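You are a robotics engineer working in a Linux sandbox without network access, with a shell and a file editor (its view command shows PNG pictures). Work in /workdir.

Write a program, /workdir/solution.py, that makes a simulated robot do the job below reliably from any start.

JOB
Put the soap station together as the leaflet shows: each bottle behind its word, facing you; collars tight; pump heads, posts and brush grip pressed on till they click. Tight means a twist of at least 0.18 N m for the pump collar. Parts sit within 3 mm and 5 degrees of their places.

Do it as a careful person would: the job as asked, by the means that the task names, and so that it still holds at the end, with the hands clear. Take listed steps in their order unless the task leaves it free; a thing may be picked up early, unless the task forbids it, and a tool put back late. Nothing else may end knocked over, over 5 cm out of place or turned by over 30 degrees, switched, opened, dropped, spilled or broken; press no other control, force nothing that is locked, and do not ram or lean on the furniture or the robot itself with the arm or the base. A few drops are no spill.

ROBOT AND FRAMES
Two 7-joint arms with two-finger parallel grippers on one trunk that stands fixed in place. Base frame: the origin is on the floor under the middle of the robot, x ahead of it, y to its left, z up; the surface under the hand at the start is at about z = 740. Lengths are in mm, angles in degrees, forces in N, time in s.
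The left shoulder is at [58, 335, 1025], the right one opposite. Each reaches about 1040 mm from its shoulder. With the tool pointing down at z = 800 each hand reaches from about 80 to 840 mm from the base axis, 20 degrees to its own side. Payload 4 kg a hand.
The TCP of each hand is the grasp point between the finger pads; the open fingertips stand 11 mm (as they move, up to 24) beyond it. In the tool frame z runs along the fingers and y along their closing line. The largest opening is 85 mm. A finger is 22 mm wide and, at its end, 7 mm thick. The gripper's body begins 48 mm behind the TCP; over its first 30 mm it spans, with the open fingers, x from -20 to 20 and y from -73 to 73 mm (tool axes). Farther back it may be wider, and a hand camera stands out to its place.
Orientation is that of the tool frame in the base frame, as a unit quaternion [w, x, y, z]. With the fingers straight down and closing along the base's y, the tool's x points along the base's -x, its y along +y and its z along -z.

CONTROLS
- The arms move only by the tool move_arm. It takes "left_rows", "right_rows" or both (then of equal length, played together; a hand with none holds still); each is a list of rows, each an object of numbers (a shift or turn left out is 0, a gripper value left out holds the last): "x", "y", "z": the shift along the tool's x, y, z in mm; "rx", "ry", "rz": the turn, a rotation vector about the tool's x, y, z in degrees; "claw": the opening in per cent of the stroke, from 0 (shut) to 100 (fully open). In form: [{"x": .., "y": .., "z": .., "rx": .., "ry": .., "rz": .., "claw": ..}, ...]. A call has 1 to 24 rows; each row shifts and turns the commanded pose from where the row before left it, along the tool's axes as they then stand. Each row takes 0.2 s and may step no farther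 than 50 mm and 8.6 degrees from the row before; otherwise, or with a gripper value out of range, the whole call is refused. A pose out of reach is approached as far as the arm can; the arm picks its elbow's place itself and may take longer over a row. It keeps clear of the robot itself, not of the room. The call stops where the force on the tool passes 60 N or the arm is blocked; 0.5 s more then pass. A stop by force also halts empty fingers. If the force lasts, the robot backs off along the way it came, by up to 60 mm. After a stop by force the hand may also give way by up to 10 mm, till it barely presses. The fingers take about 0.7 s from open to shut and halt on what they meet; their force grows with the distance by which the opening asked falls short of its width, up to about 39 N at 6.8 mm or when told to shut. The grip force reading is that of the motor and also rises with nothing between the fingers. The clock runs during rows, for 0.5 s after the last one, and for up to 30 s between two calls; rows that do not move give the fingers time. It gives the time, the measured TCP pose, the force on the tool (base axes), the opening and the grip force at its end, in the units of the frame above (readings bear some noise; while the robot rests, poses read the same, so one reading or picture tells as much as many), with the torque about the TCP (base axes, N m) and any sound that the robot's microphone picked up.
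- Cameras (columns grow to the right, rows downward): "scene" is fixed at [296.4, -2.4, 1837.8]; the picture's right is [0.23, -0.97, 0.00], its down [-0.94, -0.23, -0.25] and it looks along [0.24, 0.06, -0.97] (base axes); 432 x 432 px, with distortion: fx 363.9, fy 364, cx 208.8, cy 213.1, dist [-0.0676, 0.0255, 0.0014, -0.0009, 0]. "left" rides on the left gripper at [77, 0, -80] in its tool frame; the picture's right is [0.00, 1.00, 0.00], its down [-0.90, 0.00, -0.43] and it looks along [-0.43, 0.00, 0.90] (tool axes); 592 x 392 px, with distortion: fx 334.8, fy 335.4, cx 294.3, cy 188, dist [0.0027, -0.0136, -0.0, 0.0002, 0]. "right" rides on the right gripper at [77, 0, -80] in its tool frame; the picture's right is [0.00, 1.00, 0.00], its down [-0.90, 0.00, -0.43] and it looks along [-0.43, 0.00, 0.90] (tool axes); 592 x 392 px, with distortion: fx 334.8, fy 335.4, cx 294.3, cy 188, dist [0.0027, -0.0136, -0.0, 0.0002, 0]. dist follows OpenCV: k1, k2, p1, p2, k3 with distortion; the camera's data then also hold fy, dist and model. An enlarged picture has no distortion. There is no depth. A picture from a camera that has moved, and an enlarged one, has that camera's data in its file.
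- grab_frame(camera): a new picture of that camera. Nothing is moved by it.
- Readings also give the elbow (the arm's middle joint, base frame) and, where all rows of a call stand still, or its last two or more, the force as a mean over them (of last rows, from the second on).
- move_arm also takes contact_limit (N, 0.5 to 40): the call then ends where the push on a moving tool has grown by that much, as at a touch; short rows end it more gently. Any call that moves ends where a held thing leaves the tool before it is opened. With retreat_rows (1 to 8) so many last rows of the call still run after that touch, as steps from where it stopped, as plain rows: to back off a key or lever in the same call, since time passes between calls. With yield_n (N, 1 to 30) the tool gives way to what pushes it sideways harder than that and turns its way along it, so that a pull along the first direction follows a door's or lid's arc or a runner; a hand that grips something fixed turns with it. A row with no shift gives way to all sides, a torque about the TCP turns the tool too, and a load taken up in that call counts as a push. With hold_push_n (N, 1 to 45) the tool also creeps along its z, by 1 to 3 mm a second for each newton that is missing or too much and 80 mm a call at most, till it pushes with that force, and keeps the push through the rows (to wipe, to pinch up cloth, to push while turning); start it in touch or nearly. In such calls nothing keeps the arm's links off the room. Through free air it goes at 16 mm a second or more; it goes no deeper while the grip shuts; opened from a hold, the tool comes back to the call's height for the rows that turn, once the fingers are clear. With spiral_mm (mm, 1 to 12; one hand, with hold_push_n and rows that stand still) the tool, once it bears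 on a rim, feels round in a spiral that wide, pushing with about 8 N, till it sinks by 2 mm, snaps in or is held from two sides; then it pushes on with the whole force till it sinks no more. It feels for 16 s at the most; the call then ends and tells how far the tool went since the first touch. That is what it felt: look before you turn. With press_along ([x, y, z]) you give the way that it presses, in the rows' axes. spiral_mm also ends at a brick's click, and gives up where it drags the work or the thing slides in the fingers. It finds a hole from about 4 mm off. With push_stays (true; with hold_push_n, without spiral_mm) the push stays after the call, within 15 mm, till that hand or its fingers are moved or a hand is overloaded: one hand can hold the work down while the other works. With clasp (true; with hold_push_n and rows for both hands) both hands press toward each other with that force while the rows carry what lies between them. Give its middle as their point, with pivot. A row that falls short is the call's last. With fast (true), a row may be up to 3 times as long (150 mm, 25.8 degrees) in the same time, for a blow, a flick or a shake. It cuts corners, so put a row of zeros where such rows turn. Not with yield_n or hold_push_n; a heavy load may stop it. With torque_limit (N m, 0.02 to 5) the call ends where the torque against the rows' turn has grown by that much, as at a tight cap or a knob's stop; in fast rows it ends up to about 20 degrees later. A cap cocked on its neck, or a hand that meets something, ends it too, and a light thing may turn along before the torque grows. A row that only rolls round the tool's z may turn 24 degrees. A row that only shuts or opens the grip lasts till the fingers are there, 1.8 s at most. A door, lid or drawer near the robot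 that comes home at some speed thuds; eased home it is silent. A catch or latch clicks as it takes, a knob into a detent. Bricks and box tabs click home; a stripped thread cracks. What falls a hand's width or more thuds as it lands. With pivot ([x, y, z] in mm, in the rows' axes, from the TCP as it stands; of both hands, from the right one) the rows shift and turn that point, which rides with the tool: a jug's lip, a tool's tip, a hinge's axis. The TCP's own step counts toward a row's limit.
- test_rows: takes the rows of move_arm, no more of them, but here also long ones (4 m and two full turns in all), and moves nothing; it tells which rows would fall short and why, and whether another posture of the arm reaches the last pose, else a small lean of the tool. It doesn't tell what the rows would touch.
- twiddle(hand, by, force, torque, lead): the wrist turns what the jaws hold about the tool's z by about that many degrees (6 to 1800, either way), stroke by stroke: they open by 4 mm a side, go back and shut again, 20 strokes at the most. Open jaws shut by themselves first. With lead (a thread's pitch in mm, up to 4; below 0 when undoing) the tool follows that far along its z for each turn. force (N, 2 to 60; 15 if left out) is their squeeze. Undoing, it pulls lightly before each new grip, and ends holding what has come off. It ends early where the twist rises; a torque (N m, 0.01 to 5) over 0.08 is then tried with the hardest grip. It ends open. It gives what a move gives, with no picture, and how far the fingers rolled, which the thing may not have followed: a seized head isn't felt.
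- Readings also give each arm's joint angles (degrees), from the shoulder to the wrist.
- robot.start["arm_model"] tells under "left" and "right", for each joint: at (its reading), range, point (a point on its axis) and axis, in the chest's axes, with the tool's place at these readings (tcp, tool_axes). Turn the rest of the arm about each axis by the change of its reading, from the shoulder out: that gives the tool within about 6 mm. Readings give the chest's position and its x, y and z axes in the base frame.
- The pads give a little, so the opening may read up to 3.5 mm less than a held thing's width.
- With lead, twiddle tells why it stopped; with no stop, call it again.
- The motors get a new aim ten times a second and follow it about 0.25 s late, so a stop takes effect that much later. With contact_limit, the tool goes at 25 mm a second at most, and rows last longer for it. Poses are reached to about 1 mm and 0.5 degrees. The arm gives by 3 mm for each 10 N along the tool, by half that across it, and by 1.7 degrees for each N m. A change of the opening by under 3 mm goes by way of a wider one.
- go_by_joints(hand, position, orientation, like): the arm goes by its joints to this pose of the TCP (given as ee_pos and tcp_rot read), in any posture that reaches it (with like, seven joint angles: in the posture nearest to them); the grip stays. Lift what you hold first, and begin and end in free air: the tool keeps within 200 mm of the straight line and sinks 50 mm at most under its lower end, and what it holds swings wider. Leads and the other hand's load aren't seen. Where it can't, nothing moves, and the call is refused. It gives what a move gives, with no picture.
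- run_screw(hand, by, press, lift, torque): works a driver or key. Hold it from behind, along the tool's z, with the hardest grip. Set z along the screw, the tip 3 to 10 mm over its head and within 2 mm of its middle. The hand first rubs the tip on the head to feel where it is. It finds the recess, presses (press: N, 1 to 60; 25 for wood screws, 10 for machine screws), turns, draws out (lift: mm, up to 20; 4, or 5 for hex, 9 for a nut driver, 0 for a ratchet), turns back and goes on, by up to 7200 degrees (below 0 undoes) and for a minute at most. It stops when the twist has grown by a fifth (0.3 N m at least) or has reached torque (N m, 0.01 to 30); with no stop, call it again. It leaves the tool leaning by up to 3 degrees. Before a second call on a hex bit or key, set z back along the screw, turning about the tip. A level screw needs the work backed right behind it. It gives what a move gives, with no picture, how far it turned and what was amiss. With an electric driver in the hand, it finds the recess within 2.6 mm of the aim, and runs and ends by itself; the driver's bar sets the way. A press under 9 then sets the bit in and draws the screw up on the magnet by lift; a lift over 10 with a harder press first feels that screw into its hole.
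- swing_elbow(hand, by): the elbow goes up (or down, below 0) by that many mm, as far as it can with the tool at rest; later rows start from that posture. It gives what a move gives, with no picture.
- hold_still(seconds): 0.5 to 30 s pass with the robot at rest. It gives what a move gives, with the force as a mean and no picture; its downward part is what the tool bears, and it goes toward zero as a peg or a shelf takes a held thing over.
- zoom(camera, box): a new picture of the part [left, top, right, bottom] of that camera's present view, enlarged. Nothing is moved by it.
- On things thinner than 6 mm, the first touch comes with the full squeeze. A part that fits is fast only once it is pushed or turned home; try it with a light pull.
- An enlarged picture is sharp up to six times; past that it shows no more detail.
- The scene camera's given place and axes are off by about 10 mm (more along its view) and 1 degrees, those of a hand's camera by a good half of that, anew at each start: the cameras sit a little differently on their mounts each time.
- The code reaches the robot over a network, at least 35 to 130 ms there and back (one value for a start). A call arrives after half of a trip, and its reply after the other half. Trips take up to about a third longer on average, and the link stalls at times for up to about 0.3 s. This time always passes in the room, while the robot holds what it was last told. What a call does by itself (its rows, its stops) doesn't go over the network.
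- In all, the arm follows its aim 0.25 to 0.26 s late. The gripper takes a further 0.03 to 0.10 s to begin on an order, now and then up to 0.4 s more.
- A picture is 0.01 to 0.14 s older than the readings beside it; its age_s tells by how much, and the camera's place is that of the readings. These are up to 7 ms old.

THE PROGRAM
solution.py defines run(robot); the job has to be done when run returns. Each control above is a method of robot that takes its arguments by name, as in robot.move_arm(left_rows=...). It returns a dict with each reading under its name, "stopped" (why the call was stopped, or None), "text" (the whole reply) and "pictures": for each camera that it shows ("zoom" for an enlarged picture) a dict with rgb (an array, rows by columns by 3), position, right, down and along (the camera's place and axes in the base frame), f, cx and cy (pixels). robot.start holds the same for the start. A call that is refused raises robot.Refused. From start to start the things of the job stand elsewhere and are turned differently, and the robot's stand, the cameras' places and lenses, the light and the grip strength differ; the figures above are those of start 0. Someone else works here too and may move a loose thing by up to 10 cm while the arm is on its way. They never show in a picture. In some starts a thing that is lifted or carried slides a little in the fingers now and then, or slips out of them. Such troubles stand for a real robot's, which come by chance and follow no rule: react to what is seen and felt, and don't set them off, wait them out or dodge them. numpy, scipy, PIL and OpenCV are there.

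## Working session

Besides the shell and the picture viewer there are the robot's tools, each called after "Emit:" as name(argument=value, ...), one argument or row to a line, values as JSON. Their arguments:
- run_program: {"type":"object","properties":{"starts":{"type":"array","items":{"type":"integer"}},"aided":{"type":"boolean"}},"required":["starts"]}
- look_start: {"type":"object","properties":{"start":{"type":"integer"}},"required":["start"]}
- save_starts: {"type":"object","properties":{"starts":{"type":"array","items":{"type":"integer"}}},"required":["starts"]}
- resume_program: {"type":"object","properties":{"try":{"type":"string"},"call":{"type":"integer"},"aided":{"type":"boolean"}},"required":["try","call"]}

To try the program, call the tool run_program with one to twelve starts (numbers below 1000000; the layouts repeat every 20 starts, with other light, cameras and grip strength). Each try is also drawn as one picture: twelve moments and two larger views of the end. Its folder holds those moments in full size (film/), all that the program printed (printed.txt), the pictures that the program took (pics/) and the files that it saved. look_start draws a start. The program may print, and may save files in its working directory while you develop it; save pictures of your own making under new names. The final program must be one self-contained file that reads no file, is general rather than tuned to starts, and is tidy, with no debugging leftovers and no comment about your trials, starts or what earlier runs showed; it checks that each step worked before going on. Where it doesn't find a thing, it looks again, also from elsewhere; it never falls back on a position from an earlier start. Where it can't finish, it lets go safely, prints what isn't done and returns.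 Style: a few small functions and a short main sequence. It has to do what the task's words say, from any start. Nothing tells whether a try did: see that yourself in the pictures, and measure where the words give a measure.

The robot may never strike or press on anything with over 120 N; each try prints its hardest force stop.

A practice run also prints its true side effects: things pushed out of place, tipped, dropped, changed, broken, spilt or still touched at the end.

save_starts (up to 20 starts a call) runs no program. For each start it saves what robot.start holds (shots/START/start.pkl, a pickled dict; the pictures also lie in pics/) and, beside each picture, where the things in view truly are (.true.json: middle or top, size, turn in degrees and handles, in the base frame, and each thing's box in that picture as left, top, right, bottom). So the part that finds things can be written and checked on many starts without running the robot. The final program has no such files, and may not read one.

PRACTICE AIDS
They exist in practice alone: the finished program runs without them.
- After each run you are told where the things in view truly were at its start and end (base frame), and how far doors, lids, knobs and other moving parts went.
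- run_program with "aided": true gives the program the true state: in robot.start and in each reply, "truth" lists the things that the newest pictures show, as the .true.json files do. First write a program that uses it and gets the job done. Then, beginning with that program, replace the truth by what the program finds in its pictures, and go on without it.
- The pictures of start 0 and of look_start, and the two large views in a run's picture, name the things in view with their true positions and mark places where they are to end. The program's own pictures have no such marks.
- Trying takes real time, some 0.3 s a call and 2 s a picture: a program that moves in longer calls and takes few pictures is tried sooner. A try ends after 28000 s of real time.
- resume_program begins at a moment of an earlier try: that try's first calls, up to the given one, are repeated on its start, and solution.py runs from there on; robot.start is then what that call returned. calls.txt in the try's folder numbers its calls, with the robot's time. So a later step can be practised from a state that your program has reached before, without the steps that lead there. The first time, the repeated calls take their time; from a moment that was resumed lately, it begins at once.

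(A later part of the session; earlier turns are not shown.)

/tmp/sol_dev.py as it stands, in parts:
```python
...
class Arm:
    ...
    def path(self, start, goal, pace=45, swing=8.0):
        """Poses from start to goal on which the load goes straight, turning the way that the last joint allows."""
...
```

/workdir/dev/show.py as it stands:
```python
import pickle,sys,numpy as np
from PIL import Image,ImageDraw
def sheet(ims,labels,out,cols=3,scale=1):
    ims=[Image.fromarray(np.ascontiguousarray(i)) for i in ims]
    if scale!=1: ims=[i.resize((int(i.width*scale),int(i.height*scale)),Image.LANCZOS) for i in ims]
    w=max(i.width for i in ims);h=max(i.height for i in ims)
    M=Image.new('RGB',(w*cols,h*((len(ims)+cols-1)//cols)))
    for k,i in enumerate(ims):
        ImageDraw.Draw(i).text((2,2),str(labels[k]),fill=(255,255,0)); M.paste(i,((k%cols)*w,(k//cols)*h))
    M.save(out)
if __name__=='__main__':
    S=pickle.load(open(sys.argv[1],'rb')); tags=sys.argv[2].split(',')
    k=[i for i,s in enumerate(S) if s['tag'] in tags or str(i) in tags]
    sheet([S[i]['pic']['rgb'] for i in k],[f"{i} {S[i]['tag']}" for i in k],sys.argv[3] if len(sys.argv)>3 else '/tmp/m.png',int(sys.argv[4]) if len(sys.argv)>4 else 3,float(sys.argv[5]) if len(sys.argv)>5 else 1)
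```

Emit:
run_program(
  starts=[503,505,509,511,513,514,516,517,519,520,522,524],
)

```text
start 503: the program ran to its end; ended at 849 s after 437 calls; force stops 0; side effects: none; picture: runs/033_start503/film.png
truly, at the start (base frame, mm): soap station base middle [549.0, 114.0, 764.0], turned 79.0 degrees; white soap bottle middle [441.0, 507.0, 795.0], turned -60.0 degrees; pump insert middle [646.0, 444.0, 810.0], turned 88.0 degrees; teal soap bottle middle [523.0, 335.0, 795.0], turned -93.0 degrees; pump insert middle [644.0, 384.0, 810.0], turned 88.0 degrees; sponge divider middle [519.0, -108.0, 783.0], turned -92.0 degrees; sponge grate middle [391.0, -362.0, 754.0], turned 156.0 degrees; brush head middle [404.0, 57.0, 762.0], turned -113.0 degrees; cloth rail middle [355.0, -183.0, 746.0], turned -107.0 degrees; pump collar middle [551.0, 414.0, 749.0], turned 73.0 degrees; pump head middle [376.0, 465.0, 749.0], turned -2.0 degrees; rail post middle [517.0, -168.0, 811.0], turned 88.0 degrees; pump collar middle [381.0, -17.0, 749.0], turned 129.0 degrees; pump head middle [339.0, 366.0, 749.0], turned 160.0 degrees; rail post middle [515.0, -221.0, 811.0], turned 88.0 degrees; brush grip middle [388.0, 177.0, 756.0], turned -166.0 degrees
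truly, at the end (base frame, mm): soap station base middle [550.0, 116.0, 764.0], turned -90.0 degrees; white soap bottle middle [537.0, 63.0, 807.0], turned -89.0 degrees; teal soap bottle middle [538.0, -2.0, 807.0], turned -90.0 degrees; sponge divider middle [536.0, 175.0, 783.0], turned -90.0 degrees; sponge grate middle [537.0, 132.0, 766.0], turned 90.0 degrees; brush head middle [536.0, 220.0, 774.0], turned -86.0 degrees; cloth rail middle [602.0, 184.0, 885.0], turned -90.0 degrees; pump collar middle [537.0, 63.0, 858.0], turned 16.0 degrees; pump head middle [524.0, -3.0, 894.0], turned -90.0 degrees; rail post middle [601.0, 254.0, 833.0], turned 118.0 degrees; pump collar middle [538.0, -2.0, 858.0], turned 131.0 degrees; pump head middle [523.0, 63.0, 894.0], turned -90.0 degrees; rail post middle [602.0, 114.0, 833.0], turned 138.0 degrees; brush grip middle [536.0, 220.0, 802.0], turned -122.0 degrees; pizza box lid flap middle [505.0, -603.0, 741.0], turned to 0.0 degrees (shut 90.0, open 0.0); pizza box left lid wing middle [399.0, -711.0, 741.0], turned to 0.0 degrees (shut 90.0, open 0.0)
truly, parts that move: pizza box lid flap turns from 90 (shut) to 0 (open) degrees: 0 at the start, 0 to 0 on the way, 0 at the end; pizza box left lid wing turns from 90 (shut) to 0 (open) degrees: 0 at the start, 0 to 0 on the way, 0 at the end

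start 505: the program ran to its end; ended at 809 s after 425 calls; force stops 0; side effects: none; picture: runs/033_start505/film.png
truly, at the start (base frame, mm): soap station base middle [598.0, -48.0, 764.0], turned -93.0 degrees; white soap bottle middle [386.0, 325.0, 795.0], turned -65.0 degrees; pump insert middle [596.0, 237.0, 810.0], turned 109.0 degrees; teal soap bottle middle [437.0, 224.0, 795.0], turned 82.0 degrees; pump insert middle [615.0, 181.0, 810.0], turned 109.0 degrees; sponge divider middle [603.0, -250.0, 783.0], turned -89.0 degrees; sponge grate middle [379.0, -464.0, 754.0], turned -42.0 degrees; brush head middle [500.0, -455.0, 762.0], turned 99.0 degrees; cloth rail middle [422.0, -273.0, 746.0], turned 167.0 degrees; pump collar middle [646.0, 348.0, 749.0], turned -152.0 degrees; pump head middle [357.0, 64.0, 749.0], turned 174.0 degrees; rail post middle [604.0, -310.0, 811.0], turned 91.0 degrees; pump collar middle [482.0, 90.0, 749.0], turned -73.0 degrees; pump head middle [344.0, 199.0, 749.0], turned 90.0 degrees; rail post middle [605.0, -363.0, 811.0], turned 91.0 degrees; brush grip middle [468.0, -131.0, 756.0], turned 172.0 degrees
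truly, at the end (base frame, mm): soap station base middle [598.0, -48.0, 764.0], turned -93.0 degrees; white soap bottle middle [581.0, -98.0, 807.0], turned -93.0 degrees; pump insert middle [582.0, -98.0, 836.0], turned 77.0 degrees; teal soap bottle middle [577.0, -164.0, 807.0], turned -93.0 degrees; pump insert middle [577.0, -165.0, 836.0], turned 79.0 degrees; sponge divider middle [587.0, 12.0, 783.0], turned -93.0 degrees; sponge grate middle [586.0, -30.0, 766.0], turned -93.0 degrees; brush head middle [593.0, 59.0, 774.0], turned 145.0 degrees; cloth rail middle [654.0, 17.0, 885.0], turned -93.0 degrees; pump collar middle [581.0, -98.0, 858.0], turned 162.0 degrees; pump head middle [567.0, -97.0, 894.0], turned -93.0 degrees; rail post middle [650.0, -53.0, 833.0], turned 116.0 degrees; pump collar middle [577.0, -164.0, 858.0], turned -116.0 degrees; pump head middle [563.0, -164.0, 894.0], turned -94.0 degrees; rail post middle [658.0, 87.0, 833.0], turned 97.0 degrees; brush grip middle [593.0, 59.0, 802.0], turned -172.0 degrees
truly, parts that move: pizza box lid flap turns from 90 (shut) to 0 (open) degrees: 0 at the start, 0 to 0 on the way, 0 at the end

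start 509: the program ran to its end; ended at 1225 s after 654 calls; force stops 0; side effects: none; picture: runs/033_start509/film.png
truly, at the start (base frame, mm): soap station base middle [475.0, -22.0, 764.0], turned 178.0 degrees; white soap bottle middle [323.0, 366.0, 795.0], turned -178.0 degrees; pump insert middle [610.0, 189.0, 810.0], turned 89.0 degrees; teal soap bottle middle [498.0, 115.0, 795.0], turned 41.0 degrees; pump insert middle [609.0, 129.0, 810.0], turned 89.0 degrees; sponge divider middle [521.0, -319.0, 783.0], turned -100.0 degrees; sponge grate middle [367.0, -437.0, 754.0], turned 121.0 degrees; brush head middle [505.0, -152.0, 762.0], turned 120.0 degrees; cloth rail middle [297.0, -286.0, 746.0], turned -74.0 degrees; pump collar middle [418.0, 261.0, 749.0], turned -74.0 degrees; pump head middle [297.0, 156.0, 749.0], turned -133.0 degrees; rail post middle [510.0, -378.0, 811.0], turned 80.0 degrees; pump collar middle [286.0, -54.0, 749.0], turned 4.0 degrees; pump head middle [388.0, -155.0, 749.0], turned -163.0 degrees; rail post middle [501.0, -430.0, 811.0], turned 80.0 degrees; brush grip middle [393.0, -263.0, 756.0], turned 154.0 degrees
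truly, at the end (base frame, mm): soap station base middle [475.0, -64.0, 764.0], turned -90.0 degrees; white soap bottle middle [462.0, -115.0, 807.0], turned -90.0 degrees; pump insert middle [461.0, -116.0, 836.0], turned 54.0 degrees; teal soap bottle middle [461.0, -182.0, 807.0], turned -92.0 degrees; sponge divider middle [461.0, -4.0, 783.0], turned -90.0 degrees; sponge grate middle [463.0, -48.0, 766.0], turned 90.0 degrees; brush head middle [462.0, 42.0, 774.0], turned 163.0 degrees; cloth rail middle [526.0, 4.0, 885.0], turned -90.0 degrees; pump collar middle [462.0, -115.0, 858.0], turned 31.0 degrees; pump head middle [447.0, -115.0, 894.0], turned -90.0 degrees; rail post middle [527.0, -66.0, 833.0], turned 113.0 degrees; pump collar middle [461.0, -182.0, 858.0], turned -39.0 degrees; pump head middle [447.0, -182.0, 894.0], turned -90.0 degrees; rail post middle [527.0, 74.0, 833.0], turned 128.0 degrees; brush grip middle [462.0, 42.0, 802.0], turned 177.0 degrees; post holder middle [511.0, -373.0, 753.0], turned -100.0 degrees

start 511: the program ran to its end; ended at 1271 s after 654 calls; force stops 0; side effects: none; picture: runs/033_start511/film.png
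truly, at the start (base frame, mm): soap station base middle [503.0, 67.0, 764.0], turned -87.0 degrees; white soap bottle middle [379.0, 400.0, 795.0], turned -104.0 degrees; pump insert middle [559.0, 348.0, 810.0], turned 90.0 degrees; teal soap bottle middle [468.0, 273.0, 795.0], turned -89.0 degrees; pump insert middle [559.0, 288.0, 810.0], turned 90.0 degrees; sponge divider middle [602.0, -185.0, 783.0], turned -88.0 degrees; sponge grate middle [424.0, -263.0, 754.0], turned -55.0 degrees; brush head middle [384.0, -371.0, 762.0], turned -2.0 degrees; cloth rail middle [328.0, 9.0, 746.0], turned -59.0 degrees; pump collar middle [358.0, 521.0, 749.0], turned 90.0 degrees; pump head middle [366.0, 264.0, 749.0], turned 156.0 degrees; rail post middle [604.0, -245.0, 811.0], turned 92.0 degrees; pump collar middle [341.0, 128.0, 749.0], turned 37.0 degrees; pump head middle [265.0, -172.0, 749.0], turned 7.0 degrees; rail post middle [606.0, -298.0, 811.0], turned 92.0 degrees; brush grip middle [311.0, -291.0, 756.0], turned 117.0 degrees
truly, at the end (base frame, mm): soap station base middle [503.0, 67.0, 764.0], turned -87.0 degrees; white soap bottle middle [493.0, 14.0, 807.0], turned -86.0 degrees; teal soap bottle middle [497.0, -52.0, 807.0], turned -86.0 degrees; sponge divider middle [486.0, 126.0, 783.0], turned 93.0 degrees; sponge grate middle [490.0, 81.0, 766.0], turned -88.0 degrees; brush head middle [485.0, 172.0, 774.0], turned 50.0 degrees; cloth rail middle [550.0, 138.0, 885.0], turned -87.0 degrees; pump collar middle [497.0, -52.0, 858.0], turned 13.0 degrees; pump head middle [479.0, 13.0, 894.0], turned -87.0 degrees; rail post middle [547.0, 208.0, 833.0], turned 126.0 degrees; pump collar middle [493.0, 14.0, 858.0], turned 21.0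 degrees; pump head middle [483.0, -53.0, 894.0], turned -86.0 degrees; rail post middle [555.0, 68.0, 833.0], turned 99.0 degrees; brush grip middle [485.0, 172.0, 802.0], turned 153.0 degrees; pizza box lid flap middle [455.0, -653.0, 741.0], turned to 0.0 degrees (shut 90.0, open 0.0); pizza box left lid wing middle [349.0, -761.0, 741.0], turned to 0.0 degrees (shut 90.0, open 0.0)
truly, parts that move: pizza box lid flap turns from 90 (shut) to 0 (open) degrees: 0 at the start, 0 to 0 on the way, 0 at the end; pizza box left lid wing turns from 90 (shut) to 0 (open) degrees: 0 at the start, 0 to 0 on the way, 0 at the end

start 513: the program ran to its end; ended at 900 s after 471 calls; force stops 0; side effects: none; picture: runs/033_start513/film.png
truly, at the start (base frame, mm): soap station base middle [562.0, -42.0, 764.0], turned 93.0 degrees; white soap bottle middle [438.0, 310.0, 795.0], turned 111.0 degrees; pump insert middle [596.0, 254.0, 810.0], turned 76.0 degrees; teal soap bottle middle [381.0, 153.0, 795.0], turned -54.0 degrees; pump insert middle [582.0, 196.0, 810.0], turned 76.0 degrees; sponge divider middle [594.0, -313.0, 783.0], turned -88.0 degrees; sponge grate middle [427.0, -470.0, 754.0], turned -179.0 degrees; brush head middle [321.0, -254.0, 762.0], turned 106.0 degrees; cloth rail middle [328.0, -456.0, 746.0], turned -108.0 degrees; pump collar middle [535.0, 348.0, 749.0], turned -15.0 degrees; pump head middle [426.0, -80.0, 749.0], turned -2.0 degrees; rail post middle [596.0, -372.0, 811.0], turned 92.0 degrees; pump collar middle [290.0, 276.0, 749.0], turned 174.0 degrees; pump head middle [307.0, -158.0, 749.0], turned -74.0 degrees; rail post middle [597.0, -425.0, 811.0], turned 92.0 degrees; brush grip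 middle [431.0, -166.0, 756.0], turned 162.0 degrees
truly, at the end (base frame, mm): soap station base middle [521.0, -40.0, 764.0], turned -90.0 degrees; white soap bottle middle [508.0, -92.0, 807.0], turned -89.0 degrees; pump insert middle [508.0, -92.0, 836.0], turned 46.0 degrees; teal soap bottle middle [508.0, -158.0, 807.0], turned -89.0 degrees; pump insert middle [509.0, -159.0, 836.0], turned 49.0 degrees; sponge divider middle [507.0, 20.0, 783.0], turned -90.0 degrees; sponge grate middle [508.0, -24.0, 766.0], turned -90.0 degrees; brush head middle [507.0, 64.0, 774.0], turned 146.0 degrees; cloth rail middle [572.0, 28.0, 885.0], turned -90.0 degrees; pump collar middle [508.0, -158.0, 858.0], turned -78.0 degrees; pump head middle [494.0, -92.0, 894.0], turned -90.0 degrees; rail post middle [572.0, 98.0, 833.0], turned 164.0 degrees; pump collar middle [508.0, -92.0, 858.0], turned 114.0 degrees; pump head middle [494.0, -159.0, 894.0], turned -90.0 degrees; rail post middle [573.0, -42.0, 833.0], turned 123.0 degrees; brush grip middle [507.0, 64.0, 802.0], turned 177.0 degrees

start 514: the program ran to its end; ended at 836 s after 421 calls; force stops 0; side effects: none; picture: runs/033_start514/film.png
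truly, at the start (base frame, mm): soap station base middle [535.0, 113.0, 764.0], turned -89.0 degrees; white soap bottle middle [270.0, 498.0, 795.0], turned -104.0 degrees; pump insert middle [491.0, 435.0, 810.0], turned 116.0 degrees; teal soap bottle middle [254.0, 409.0, 795.0], turned 146.0 degrees; pump insert middle [518.0, 381.0, 810.0], turned 116.0 degrees; sponge divider middle [519.0, -102.0, 783.0], turned -93.0 degrees; sponge grate middle [512.0, -349.0, 754.0], turned 104.0 degrees; brush head middle [348.0, -108.0, 762.0], turned 9.0 degrees; cloth rail middle [278.0, -152.0, 746.0], turned 85.0 degrees; pump collar middle [419.0, 134.0, 749.0], turned 157.0 degrees; pump head middle [399.0, 335.0, 749.0], turned 21.0 degrees; rail post middle [516.0, -162.0, 811.0], turned 87.0 degrees; pump collar middle [292.0, 85.0, 749.0], turned -84.0 degrees; pump head middle [352.0, 192.0, 749.0], turned 168.0 degrees; rail post middle [513.0, -215.0, 811.0], turned 87.0 degrees; brush grip middle [344.0, -207.0, 756.0], turned -83.0 degrees
truly, at the end (base frame, mm): soap station base middle [535.0, 113.0, 764.0], turned -90.0 degrees; white soap bottle middle [523.0, 61.0, 807.0], turned -89.0 degrees; teal soap bottle middle [524.0, -5.0, 807.0], turned -90.0 degrees; sponge divider middle [522.0, 173.0, 783.0], turned -90.0 degrees; sponge grate middle [524.0, 129.0, 766.0], turned 90.0 degrees; brush head middle [522.0, 216.0, 774.0], turned 58.0 degrees; cloth rail middle [587.0, 182.0, 885.0], turned 90.0 degrees; pump collar middle [523.0, 61.0, 858.0], turned 113.0 degrees; pump head middle [508.0, 61.0, 894.0], turned -88.0 degrees; rail post middle [586.0, 251.0, 833.0], turned 118.0 degrees; pump collar middle [524.0, -5.0, 858.0], turned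 -85.0 degrees; pump head middle [510.0, -6.0, 894.0], turned -89.0 degrees; rail post middle [587.0, 111.0, 833.0], turned 116.0 degrees; brush grip middle [522.0, 216.0, 802.0], turned -35.0 degrees; pizza box lid flap middle [405.0, -603.0, 741.0], turned to 0.0 degrees (shut 90.0, open 0.0); pump holder middle [505.0, 408.0, 788.0], turned -63.0 degrees
truly, parts that move: pizza box lid flap turns from 90 (shut) to 0 (open) degrees: 0 at the start, 0 to 0 on the way, 0 at the end

start 516: the program ran to its end; ended at 1285 s after 676 calls; force stops 0; side effects: none; picture: runs/033_start516/film.png
truly, at the start (base frame, mm): soap station base middle [636.0, 0.0, 764.0], turned 91.0 degrees; white soap bottle middle [581.0, 454.0, 795.0], turned -107.0 degrees; pump insert middle [673.0, 317.0, 810.0], turned 90.0 degrees; teal soap bottle middle [521.0, 204.0, 795.0], turned 104.0 degrees; pump insert middle [674.0, 257.0, 810.0], turned 90.0 degrees; sponge divider middle [663.0, -242.0, 783.0], turned -93.0 degrees; sponge grate middle [446.0, -432.0, 754.0], turned 133.0 degrees; brush head middle [529.0, -286.0, 762.0], turned -180.0 degrees; cloth rail middle [419.0, -187.0, 746.0], turned -99.0 degrees; pump collar middle [463.0, 439.0, 749.0], turned -107.0 degrees; pump head middle [491.0, -91.0, 749.0], turned 36.0 degrees; rail post middle [660.0, -302.0, 811.0], turned 87.0 degrees; pump collar middle [440.0, 243.0, 749.0], turned 101.0 degrees; pump head middle [395.0, -27.0, 749.0], turned 11.0 degrees; rail post middle [657.0, -355.0, 811.0], turned 87.0 degrees; brush grip middle [488.0, 6.0, 756.0], turned -120.0 degrees
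truly, at the end (base frame, mm): soap station base middle [598.0, 2.0, 764.0], turned -90.0 degrees; white soap bottle middle [586.0, -50.0, 807.0], turned -89.0 degrees; teal soap bottle middle [586.0, -117.0, 807.0], turned -89.0 degrees; sponge divider middle [584.0, 61.0, 783.0], turned -90.0 degrees; sponge grate middle [585.0, 17.0, 766.0], turned 90.0 degrees; brush head middle [585.0, 107.0, 774.0], turned -147.0 degrees; cloth rail middle [650.0, 71.0, 885.0], turned -89.0 degrees; pump collar middle [586.0, -117.0, 858.0], turned -167.0 degrees; pump head middle [572.0, -117.0, 894.0], turned -90.0 degrees; rail post middle [650.0, 0.0, 833.0], turned 112.0 degrees; pump collar middle [586.0, -50.0, 858.0], turned 62.0 degrees; pump head middle [572.0, -50.0, 894.0], turned -91.0 degrees; rail post middle [650.0, 140.0, 833.0], turned 117.0 degrees; brush grip middle [585.0, 107.0, 802.0], turned -104.0 degrees; pizza box lid flap middle [555.0, -703.0, 741.0], turned to 0.0 degrees (shut 90.0, open 0.0); pizza box left lid wing middle [449.0, -811.0, 741.0], turned to 0.0 degrees (shut 90.0, open 0.0)
truly, parts that move: pizza box lid flap turns from 90 (shut) to 0 (open) degrees: 0 at the start, 0 to 0 on the way, 0 at the end; pizza box left lid wing turns from 90 (shut) to 0 (open) degrees: 0 at the start, 0 to 0 on the way, 0 at the end

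start 517: the program ran to its end; ended at 809 s after 402 calls; force stops 0; side effects: none; picture: runs/033_start517/film.png
truly, at the start (base frame, mm): soap station base middle [658.0, 68.0, 764.0], turned -86.0 degrees; white soap bottle middle [470.0, 413.0, 795.0], turned 3.0 degrees; pump insert middle [661.0, 424.0, 810.0], turned 100.0 degrees; teal soap bottle middle [548.0, 299.0, 795.0], turned -149.0 degrees; pump insert middle [672.0, 365.0, 810.0], turned 100.0 degrees; sponge divider middle [648.0, -150.0, 783.0], turned -93.0 degrees; sponge grate middle [618.0, -418.0, 754.0], turned -119.0 degrees; brush head middle [540.0, -286.0, 762.0], turned 172.0 degrees; cloth rail middle [435.0, -20.0, 746.0], turned 44.0 degrees; pump collar middle [410.0, 290.0, 749.0], turned 163.0 degrees; pump head middle [507.0, 137.0, 749.0], turned 35.0 degrees; rail post middle [645.0, -210.0, 811.0], turned 87.0 degrees; pump collar middle [520.0, 210.0, 749.0], turned 143.0 degrees; pump head middle [422.0, 132.0, 749.0], turned -64.0 degrees; rail post middle [642.0, -263.0, 811.0], turned 87.0 degrees; brush grip middle [414.0, -226.0, 756.0], turned -46.0 degrees
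truly, at the end (base frame, mm): soap station base middle [658.0, 68.0, 764.0], turned -86.0 degrees; white soap bottle middle [650.0, 16.0, 807.0], turned -85.0 degrees; teal soap bottle middle [654.0, -51.0, 807.0], turned -84.0 degrees; pump insert middle [649.0, 16.0, 836.0], turned 76.0 degrees; sponge divider middle [640.0, 127.0, 783.0], turned -86.0 degrees; sponge grate middle [644.0, 83.0, 766.0], turned -86.0 degrees; brush head middle [638.0, 171.0, 774.0], turned 180.0 degrees; cloth rail middle [705.0, 140.0, 885.0], turned 94.0 degrees; pump collar middle [650.0, 16.0, 858.0], turned 104.0 degrees; pump head middle [634.0, 15.0, 894.0], turned -85.0 degrees; rail post middle [699.0, 209.0, 833.0], turned 121.0 degrees; pump collar middle [654.0, -51.0, 858.0], turned 144.0 degrees; pump head middle [640.0, -52.0, 894.0], turned -86.0 degrees; rail post middle [710.0, 70.0, 833.0], turned 103.0 degrees; brush grip middle [638.0, 171.0, 802.0], turned -8.0 degrees; pizza box lid flap middle [555.0, -653.0, 741.0], turned to 0.0 degrees (shut 90.0, open 0.0)
truly, parts that move: pizza box lid flap turns from 90 (shut) to 0 (open) degrees: 0 at the start, 0 to 0 on the way, 0 at the end

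start 519: the program ran to its end; ended at 1012 s after 523 calls; force stops 0; side effects: none; picture: runs/033_start519/film.png
truly, at the start (base frame, mm): soap station base middle [723.0, 35.0, 764.0], turned 90.0 degrees; white soap bottle middle [718.0, 430.0, 795.0], turned -86.0 degrees; pump insert middle [742.0, 308.0, 810.0], turned 89.0 degrees; teal soap bottle middle [513.0, 166.0, 795.0], turned 69.0 degrees; pump insert middle [741.0, 248.0, 810.0], turned 89.0 degrees; sponge divider middle [716.0, -192.0, 783.0], turned -70.0 degrees; sponge grate middle [501.0, -107.0, 754.0], turned -170.0 degrees; brush head middle [573.0, -223.0, 762.0], turned 169.0 degrees; cloth rail middle [410.0, -183.0, 746.0], turned 90.0 degrees; pump collar middle [603.0, 269.0, 749.0], turned 161.0 degrees; pump head middle [596.0, 339.0, 749.0], turned -61.0 degrees; rail post middle [737.0, -249.0, 811.0], turned 110.0 degrees; pump collar middle [595.0, 132.0, 749.0], turned 152.0 degrees; pump head middle [512.0, 26.0, 749.0], turned -41.0 degrees; rail post middle [755.0, -298.0, 811.0], turned 110.0 degrees; brush grip middle [512.0, -347.0, 756.0], turned -157.0 degrees
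truly, at the end (base frame, mm): soap station base middle [684.0, 21.0, 764.0], turned -90.0 degrees; white soap bottle middle [672.0, -31.0, 807.0], turned -89.0 degrees; teal soap bottle middle [671.0, -97.0, 807.0], turned -88.0 degrees; pump insert middle [672.0, -31.0, 836.0], turned 74.0 degrees; sponge divider middle [672.0, 81.0, 783.0], turned -90.0 degrees; sponge grate middle [670.0, 37.0, 766.0], turned 90.0 degrees; brush head middle [673.0, 127.0, 774.0], turned 155.0 degrees; cloth rail middle [736.0, 90.0, 885.0], turned 90.0 degrees; pump collar middle [672.0, -31.0, 858.0], turned 117.0 degrees; pump head middle [658.0, -31.0, 894.0], turned -90.0 degrees; rail post middle [736.0, 159.0, 833.0], turned 138.0 degrees; pump collar middle [671.0, -97.0, 858.0], turned -171.0 degrees; pump head middle [657.0, -96.0, 894.0], turned -90.0 degrees; rail post middle [736.0, 19.0, 833.0], turned 137.0 degrees; brush grip middle [673.0, 127.0, 802.0], turned -121.0 degrees

start 520: the program ran to its end; ended at 794 s after 400 calls; force stops 0; side effects: none; picture: runs/033_start520/film.png
truly, at the start (base frame, mm): soap station base middle [623.0, 30.0, 764.0], turned -90.0 degrees; white soap bottle middle [574.0, 335.0, 795.0], turned 15.0 degrees; pump insert middle [679.0, 325.0, 810.0], turned 97.0 degrees; teal soap bottle middle [463.0, 220.0, 795.0], turned -170.0 degrees; pump insert middle [687.0, 265.0, 810.0], turned 97.0 degrees; sponge divider middle [601.0, -188.0, 783.0], turned -94.0 degrees; sponge grate middle [510.0, -423.0, 754.0], turned -113.0 degrees; brush head middle [408.0, 51.0, 762.0], turned 24.0 degrees; cloth rail middle [413.0, -363.0, 746.0], turned 82.0 degrees; pump collar middle [639.0, 431.0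, 749.0], turned -13.0 degrees; pump head middle [429.0, -166.0, 749.0], turned 79.0 degrees; rail post middle [597.0, -248.0, 811.0], turned 86.0 degrees; pump collar middle [573.0, 224.0, 749.0], turned 167.0 degrees; pump head middle [425.0, 346.0, 749.0], turned -5.0 degrees; rail post middle [593.0, -301.0, 811.0], turned 86.0 degrees; brush grip middle [735.0, 64.0, 756.0], turned 121.0 degrees
truly, at the end (base frame, mm): soap station base middle [623.0, 30.0, 764.0], turned -90.0 degrees; white soap bottle middle [611.0, -22.0, 807.0], turned -89.0 degrees; teal soap bottle middle [610.0, -88.0, 807.0], turned -89.0 degrees; pump insert middle [611.0, -22.0, 836.0], turned 74.0 degrees; sponge divider middle [610.0, 91.0, 783.0], turned -90.0 degrees; sponge grate middle [611.0, 46.0, 766.0], turned -90.0 degrees; brush head middle [612.0, 135.0, 774.0], turned 33.0 degrees; cloth rail middle [675.0, 98.0, 885.0], turned 90.0 degrees; rail post middle [675.0, 168.0, 833.0], turned 119.0 degrees; pump collar middle [611.0, -22.0, 858.0], turned 143.0 degrees; pump head middle [596.0, -22.0, 894.0], turned -90.0 degrees; rail post middle [675.0, 28.0, 833.0], turned 119.0 degrees; brush grip middle [612.0, 135.0, 802.0], turned 79.0 degrees
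truly, parts that move: pizza box lid flap turns from 90 (shut) to 0 (open) degrees: 0 at the start, 0 to 0 on the way, 0 at the end

start 522: the program ran to its end; ended at 816 s after 424 calls; force stops 0; side effects: none; picture: runs/033_start522/film.png
truly, at the start (base frame, mm): soap station base middle [523.0, -19.0, 764.0], turned -90.0 degrees; white soap bottle middle [512.0, 372.0, 795.0], turned -108.0 degrees; pump insert middle [616.0, 309.0, 810.0], turned 125.0 degrees; teal soap bottle middle [336.0, 176.0, 795.0], turned -35.0 degrees; pump insert middle [651.0, 260.0, 810.0], turned 125.0 degrees; sponge divider middle [502.0, -244.0, 783.0], turned -106.0 degrees; sponge grate middle [474.0, -460.0, 754.0], turned 106.0 degrees; brush head middle [372.0, -262.0, 762.0], turned 97.0 degrees; cloth rail middle [371.0, -20.0, 746.0], turned -60.0 degrees; pump collar middle [278.0, -26.0, 749.0], turned -6.0 degrees; pump head middle [417.0, 170.0, 749.0], turned -6.0 degrees; rail post middle [486.0, -302.0, 811.0], turned 74.0 degrees; pump collar middle [288.0, -170.0, 749.0], turned 148.0 degrees; pump head middle [334.0, 101.0, 749.0], turned -68.0 degrees; rail post middle [471.0, -353.0, 811.0], turned 74.0 degrees; brush grip middle [330.0, -386.0, 756.0], turned -69.0 degrees
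truly, at the end (base frame, mm): soap station base middle [523.0, -19.0, 764.0], turned -90.0 degrees; white soap bottle middle [510.0, -70.0, 807.0], turned -90.0 degrees; teal soap bottle middle [510.0, -137.0, 807.0], turned -89.0 degrees; sponge divider middle [510.0, 41.0, 783.0], turned -90.0 degrees; sponge grate middle [510.0, -3.0, 766.0], turned 90.0 degrees; brush head middle [509.0, 85.0, 774.0], turned 132.0 degrees; cloth rail middle [575.0, 49.0, 885.0], turned -90.0 degrees; pump collar middle [510.0, -137.0, 858.0], turned -52.0 degrees; pump head middle [496.0, -71.0, 894.0], turned -90.0 degrees; rail post middle [575.0, -21.0, 833.0], turned 102.0 degrees; pump collar middle [510.0, -70.0, 858.0], turned 162.0 degrees; pump head middle [496.0, -137.0, 894.0], turned -90.0 degrees; rail post middle [575.0, 119.0, 833.0], turned 85.0 degrees; brush grip middle [509.0, 85.0, 802.0], turned 29.0 degrees; pizza box lid flap middle [455.0, -753.0, 741.0], turned to 0.0 degrees (shut 90.0, open 0.0); post holder middle [487.0, -297.0, 753.0], turned -106.0 degrees
truly, parts that move: pizza box lid flap turns from 90 (shut) to 0 (open) degrees: 0 at the start, 0 to 0 on the way, 0 at the end

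start 524: the program ran to its end; ended at 829 s after 453 calls; force stops 0; side effects: none; picture: runs/033_start524/film.png
truly, at the start (base frame, mm): soap station base middle [532.0, -63.0, 764.0], turned 91.0 degrees; white soap bottle middle [447.0, 358.0, 795.0], turned -51.0 degrees; pump insert middle [521.0, 207.0, 810.0], turned 88.0 degrees; teal soap bottle middle [418.0, 156.0, 795.0], turned -10.0 degrees; pump insert middle [518.0, 147.0, 810.0], turned 88.0 degrees; sponge divider middle [599.0, -302.0, 783.0], turned -83.0 degrees; sponge grate middle [544.0, -569.0, 754.0], turned 120.0 degrees; brush head middle [364.0, -226.0, 762.0], turned 153.0 degrees; cloth rail middle [307.0, -383.0, 746.0], turned -85.0 degrees; pump collar middle [314.0, 9.0, 749.0], turned 49.0 degrees; pump head middle [362.0, -72.0, 749.0], turned -95.0 degrees; rail post middle [606.0, -362.0, 811.0], turned 97.0 degrees; pump collar middle [311.0, 351.0, 749.0], turned 42.0 degrees; pump head middle [389.0, 36.0, 749.0], turned 61.0 degrees; rail post middle [613.0, -414.0, 811.0], turned 97.0 degrees; brush grip middle [378.0, -350.0, 756.0], turned 74.0 degrees
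truly, at the end (base frame, mm): soap station base middle [532.0, -103.0, 764.0], turned -90.0 degrees; white soap bottle middle [519.0, -155.0, 807.0], turned -89.0 degrees; pump insert middle [519.0, -156.0, 836.0], turned 57.0 degrees; teal soap bottle middle [519.0, -221.0, 807.0], turned -88.0 degrees; pump insert middle [519.0, -221.0, 836.0], turned 59.0 degrees; sponge divider middle [518.0, -44.0, 783.0], turned -90.0 degrees; sponge grate middle [519.0, -87.0, 766.0], turned 90.0 degrees; brush head middle [518.0, 3.0, 774.0], turned -179.0 degrees; cloth rail middle [583.0, -36.0, 885.0], turned -90.0 degrees; pump collar middle [519.0, -221.0, 858.0], turned 11.0 degrees; pump head middle [505.0, -221.0, 894.0], turned -90.0 degrees; rail post middle [584.0, 35.0, 833.0], turned 147.0 degrees; pump collar middle [519.0, -155.0, 858.0], turned 3.0 degrees; pump head middle [504.0, -156.0, 894.0], turned -90.0 degrees; rail post middle [584.0, -105.0, 833.0], turned 125.0 degrees; brush grip middle [518.0, 3.0, 802.0], turned 107.0 degrees
```

```bash
cd /workdir; python - <<'E'
import sys,glob; sys.path.insert(0,'/workdir/dev')
from show import *
F=sorted(glob.glob('/workdir/runs/033_start520/pics/*.png'))
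F=[F[-11],F[-2],sorted(glob.glob('/workdir/runs/033_start520/film/*.png'))[-1]]
sheet([np.array(Image.open(f).convert('RGB')) for f in F],[f.split('/')[-1] for f in F],'/tmp/m.png',3,.8)
E
for d in runs/033_start*; do echo -n "${d#*start}: twiddles $(grep -c twiddle $d/calls.txt) test_rows $(grep -c test_rows $d/calls.txt) zoom $(grep -c zoom $d/calls.txt) printed $(wc -c < $d/printed.txt); "; done
```

```text
503: twiddles 2 test_rows 20 zoom 2 printed 0; 505: twiddles 2 test_rows 17 zoom 4 printed 0; 509: twiddles 2 test_rows 30 zoom 3 printed 0; 511: twiddles 2 test_rows 25 zoom 4 printed 0; 513: twiddles 2 test_rows 21 zoom 4 printed 0; 514: twiddles 2 test_rows 18 zoom 3 printed 0; 516: twiddles 2 test_rows 29 zoom 4 printed 0; 517: twiddles 2 test_rows 17 zoom 2 printed 0; 519: twiddles 2 test_rows 23 zoom 2 printed 0; 520: twiddles 2 test_rows 17 zoom 2 printed 0; 522: twiddles 2 test_rows 17 zoom 7 printed 0; 524: twiddles 2 test_rows 21 zoom 2 printed 0; 
```

View /tmp/m.png

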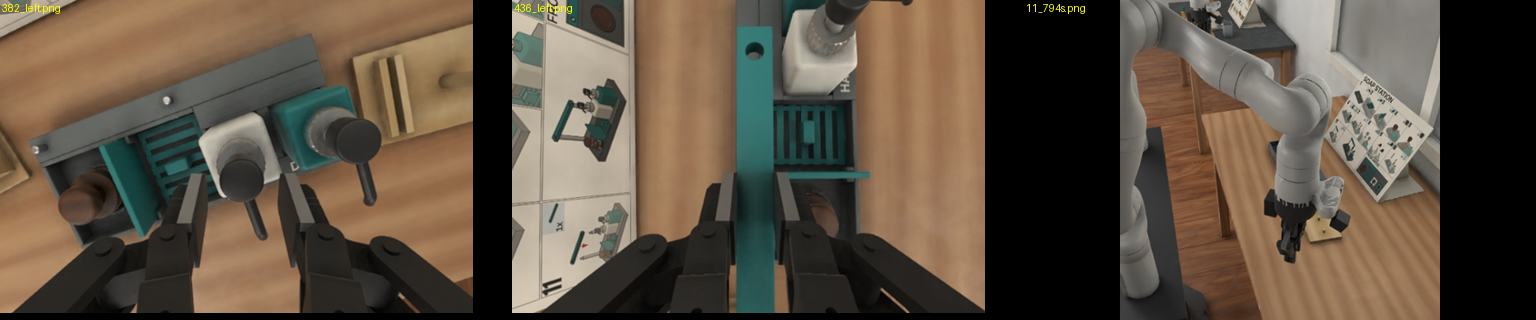

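```bash
cd /workdir; md5sum solution.py; ls runs | tail -30; ls runs/033_start520; ls runs/033_start520/pics | tail -20
```

```text
a4b4f476068f431e9b17d31d6e6c976b  solution.py
031_start400
031_start404
031_start407
031_start412
031_start416
031_start419
032_start404
032_start421
032_start422
032_start426
032_start428
032_start429
032_start430
032_start433
032_start434
032_start435
032_start437
032_start438
033_start503
033_start505
033_start509
033_start511
033_start513
033_start514
033_start516
033_start517
033_start519
033_start520
033_start522
033_start524
calls.txt
film
film.png
pics
printed.txt
solution.py
387_left.json
387_left.png
391_left.json
391_left.png
394_left.json
394_left.png
406_right.json
406_right.png
410_right.json
410_right.png
414_right.json
414_right.png
424_left.json
424_left.png
432_left.json
432_left.png
436_left.json
436_left.png
443_left.json
443_left.png
```

View /workdir/runs/033_start520/film.png

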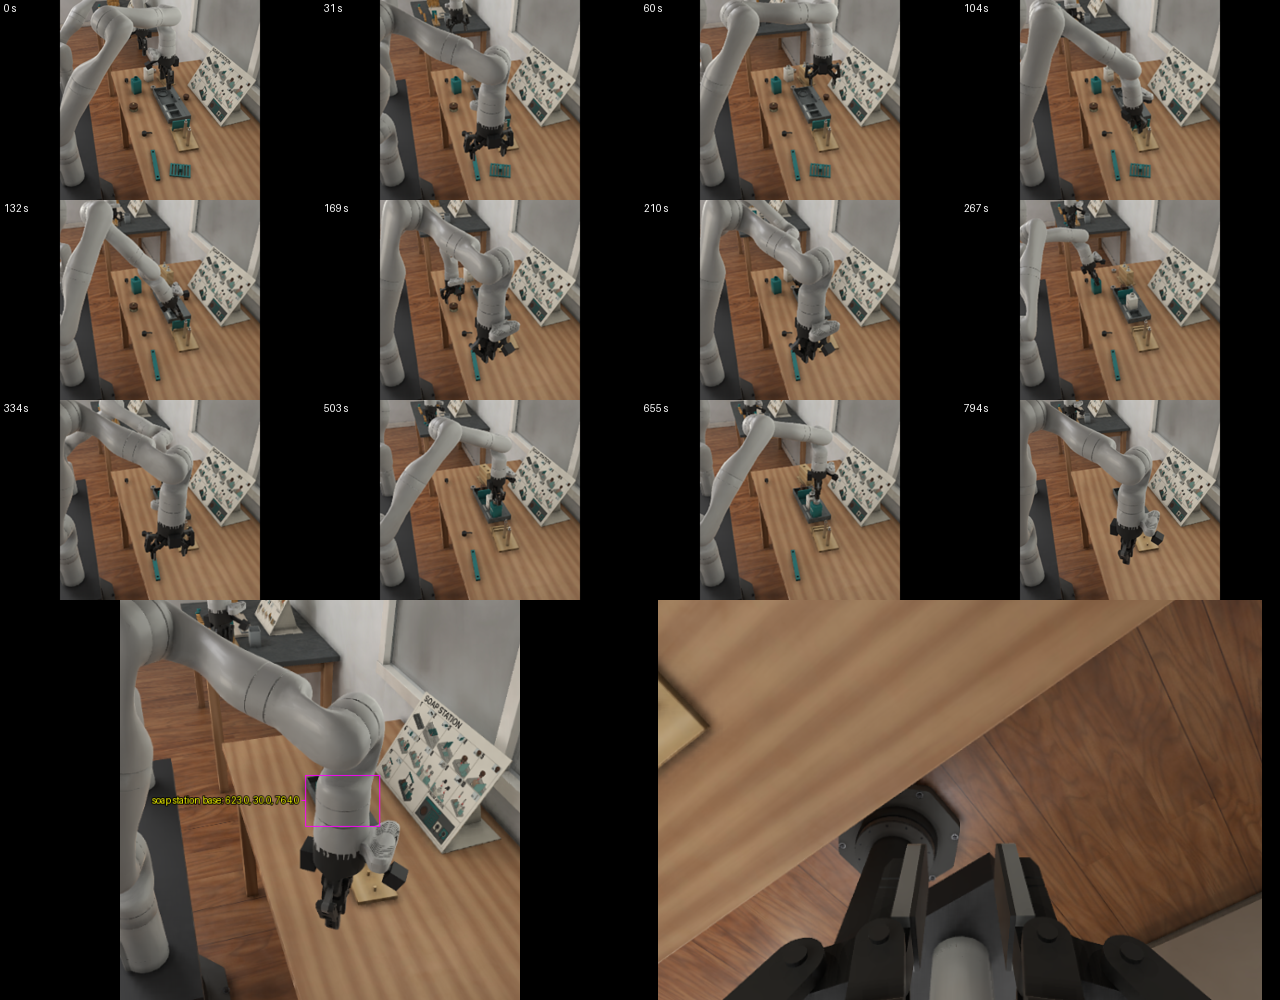

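```bash
cd /workdir; for s in 503 505 509 511 513 514 516 517 519 520 522 524; do echo -n "$s: "; wc -l < runs/033_start$s/calls.txt | tr '\n' ' '; tail -1 runs/033_start$s/calls.txt; done; head -30 runs/033_start509/calls.txt; grep -il -E "thud|left the tool|leaves" runs/033_start*/calls.txt
```

```text
503: 437 437 849.2 s move_arm
505: 425 425 809.4 s move_arm
509: 654 654 1224.5 s move_arm
511: 654 654 1271.4 s move_arm
513: 471 471 899.7 s move_arm
514: 421 421 835.6 s move_arm
516: 676 676 1284.5 s move_arm
517: 402 402 809.5 s move_arm
519: 523 523 1012.1 s move_arm
520: 400 400 794.0 s move_arm
522: 424 424 815.9 s move_arm
524: 453 453 829.2 s move_arm
1 1.6 s go_by_joints
2 1.7 s grab_frame
3 4.9 s go_by_joints
4 5.0 s grab_frame
5 8.1 s move_arm
6 12.1 s move_arm
7 12.1 s grab_frame
8 16.9 s move_arm
9 17.9 s move_arm
10 17.9 s grab_frame
11 21.1 s move_arm
12 21.1 s grab_frame
13 24.3 s move_arm
14 24.3 s grab_frame
15 27.5 s move_arm
16 27.6 s grab_frame
17 30.8 s move_arm
18 30.8 s grab_frame
19 33.6 s move_arm
20 34.6 s move_arm
21 34.6 s grab_frame
22 37.8 s move_arm
23 37.9 s grab_frame
24 41.3 s move_arm
25 41.3 s grab_frame
26 44.7 s move_arm
27 44.8 s grab_frame
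28 51.6 s move_arm
29 54.4 s move_arm
30 54.4 s grab_frame
```

```bash
cd /workdir; cat > /tmp/sheet.py <<'E'
import sys,glob,os
from PIL import Image,ImageDraw
d=sys.argv[1]; a=int(sys.argv[2]); b=int(sys.argv[3]); step=int(sys.argv[4]) if len(sys.argv)>4 else 1
fs=[f for f in sorted(glob.glob(d+'/pics/*.png')) if a<=int(os.path.basename(f).split('_')[0])<=b][::step]
W,H=int(os.environ.get('W',197)),int(os.environ.get('H',131)); n=int(os.environ.get('N',8))
im=Image.new('RGB',(W*n,H*((len(fs)+n-1)//n)))
for i,f in enumerate(fs):
    p=Image.open(f).convert('RGB'); p.thumbnail((W,H)); im.paste(p,(i%n*W,i//n*H)); ImageDraw.Draw(im).text((i%n*W,i//n*H),os.path.basename(f)[:-4],fill=(255,255,0))
im.save(sys.argv[5] if len(sys.argv)>5 else '/tmp/m.png'); print(len(fs),im.size)
E
for s in 509 511 516 519 520; do echo $s $(ls runs/033_start$s/pics/*.png | wc -l) $(ls runs/033_start$s/pics/*.png | tail -1); done; W=592 H=392 N=2 python /tmp/sheet.py runs/033_start520 424 443 1 /tmp/m1.png; ls src dev
```

```text
509 150 runs/033_start509/pics/706_left.png
511 139 runs/033_start511/pics/707_left.png
516 149 runs/033_start516/pics/727_left.png
519 115 runs/033_start519/pics/572_left.png
520 88 runs/033_start520/pics/443_left.png
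4 (1184, 784)
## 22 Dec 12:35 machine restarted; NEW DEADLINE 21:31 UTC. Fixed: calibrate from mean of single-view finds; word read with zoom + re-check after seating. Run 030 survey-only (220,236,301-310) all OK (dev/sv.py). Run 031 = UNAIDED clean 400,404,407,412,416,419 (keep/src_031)
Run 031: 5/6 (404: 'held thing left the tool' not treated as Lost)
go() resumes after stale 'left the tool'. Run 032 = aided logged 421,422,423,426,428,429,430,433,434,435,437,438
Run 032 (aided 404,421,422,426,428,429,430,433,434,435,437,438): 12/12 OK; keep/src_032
a4b4f476068f431e9b17d31d6e6c976b  solution.py
Run 033 = UNAIDED clean 503,505,509,511,513,514,516,517,519,520,522,524
Run 033: 11 OK by truth lines; 520 DISHES collar/head not listed (check pics); 509, 511 long (slips?)
dev:
C.pkl
ba.py
basefit.py
cal0.pkl
cal20.pkl
cal22.pkl
cal23.pkl
cal29.pkl
cal34.pkl
cal39.pkl
cases.txt
drops.py
dv.py
e1.py
e2.py
e3.py
e4.py
e5.py
e6.py
edge.py
ev.sh
fits.py
geo.py
lastv.py
layouts.py
lg.py
lib0.py
lib1.py
lint.py
pics.py
rect.py
show.py
slides.py
sub.py
sv.py
t1.py
t10.py
t11.py
t12.py
t13.py
t14.py
t15.py
t16.py
t17.py
t18.py
t19.py
t2.py
t20.py
t21.py
t22.py
t23.py
t24.py
t3.py
t4.py
t5.py
t6.py
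t7.py
t8.py
t9.py
x1.py
xdrop.py
xlib.py
xspoil.py

src:
a_shapes.py
b_parts.py
c_see.py
d_find.py
e_arm.py
f_bench.py
g_plan.py
h_job.py
z_dev.py
```

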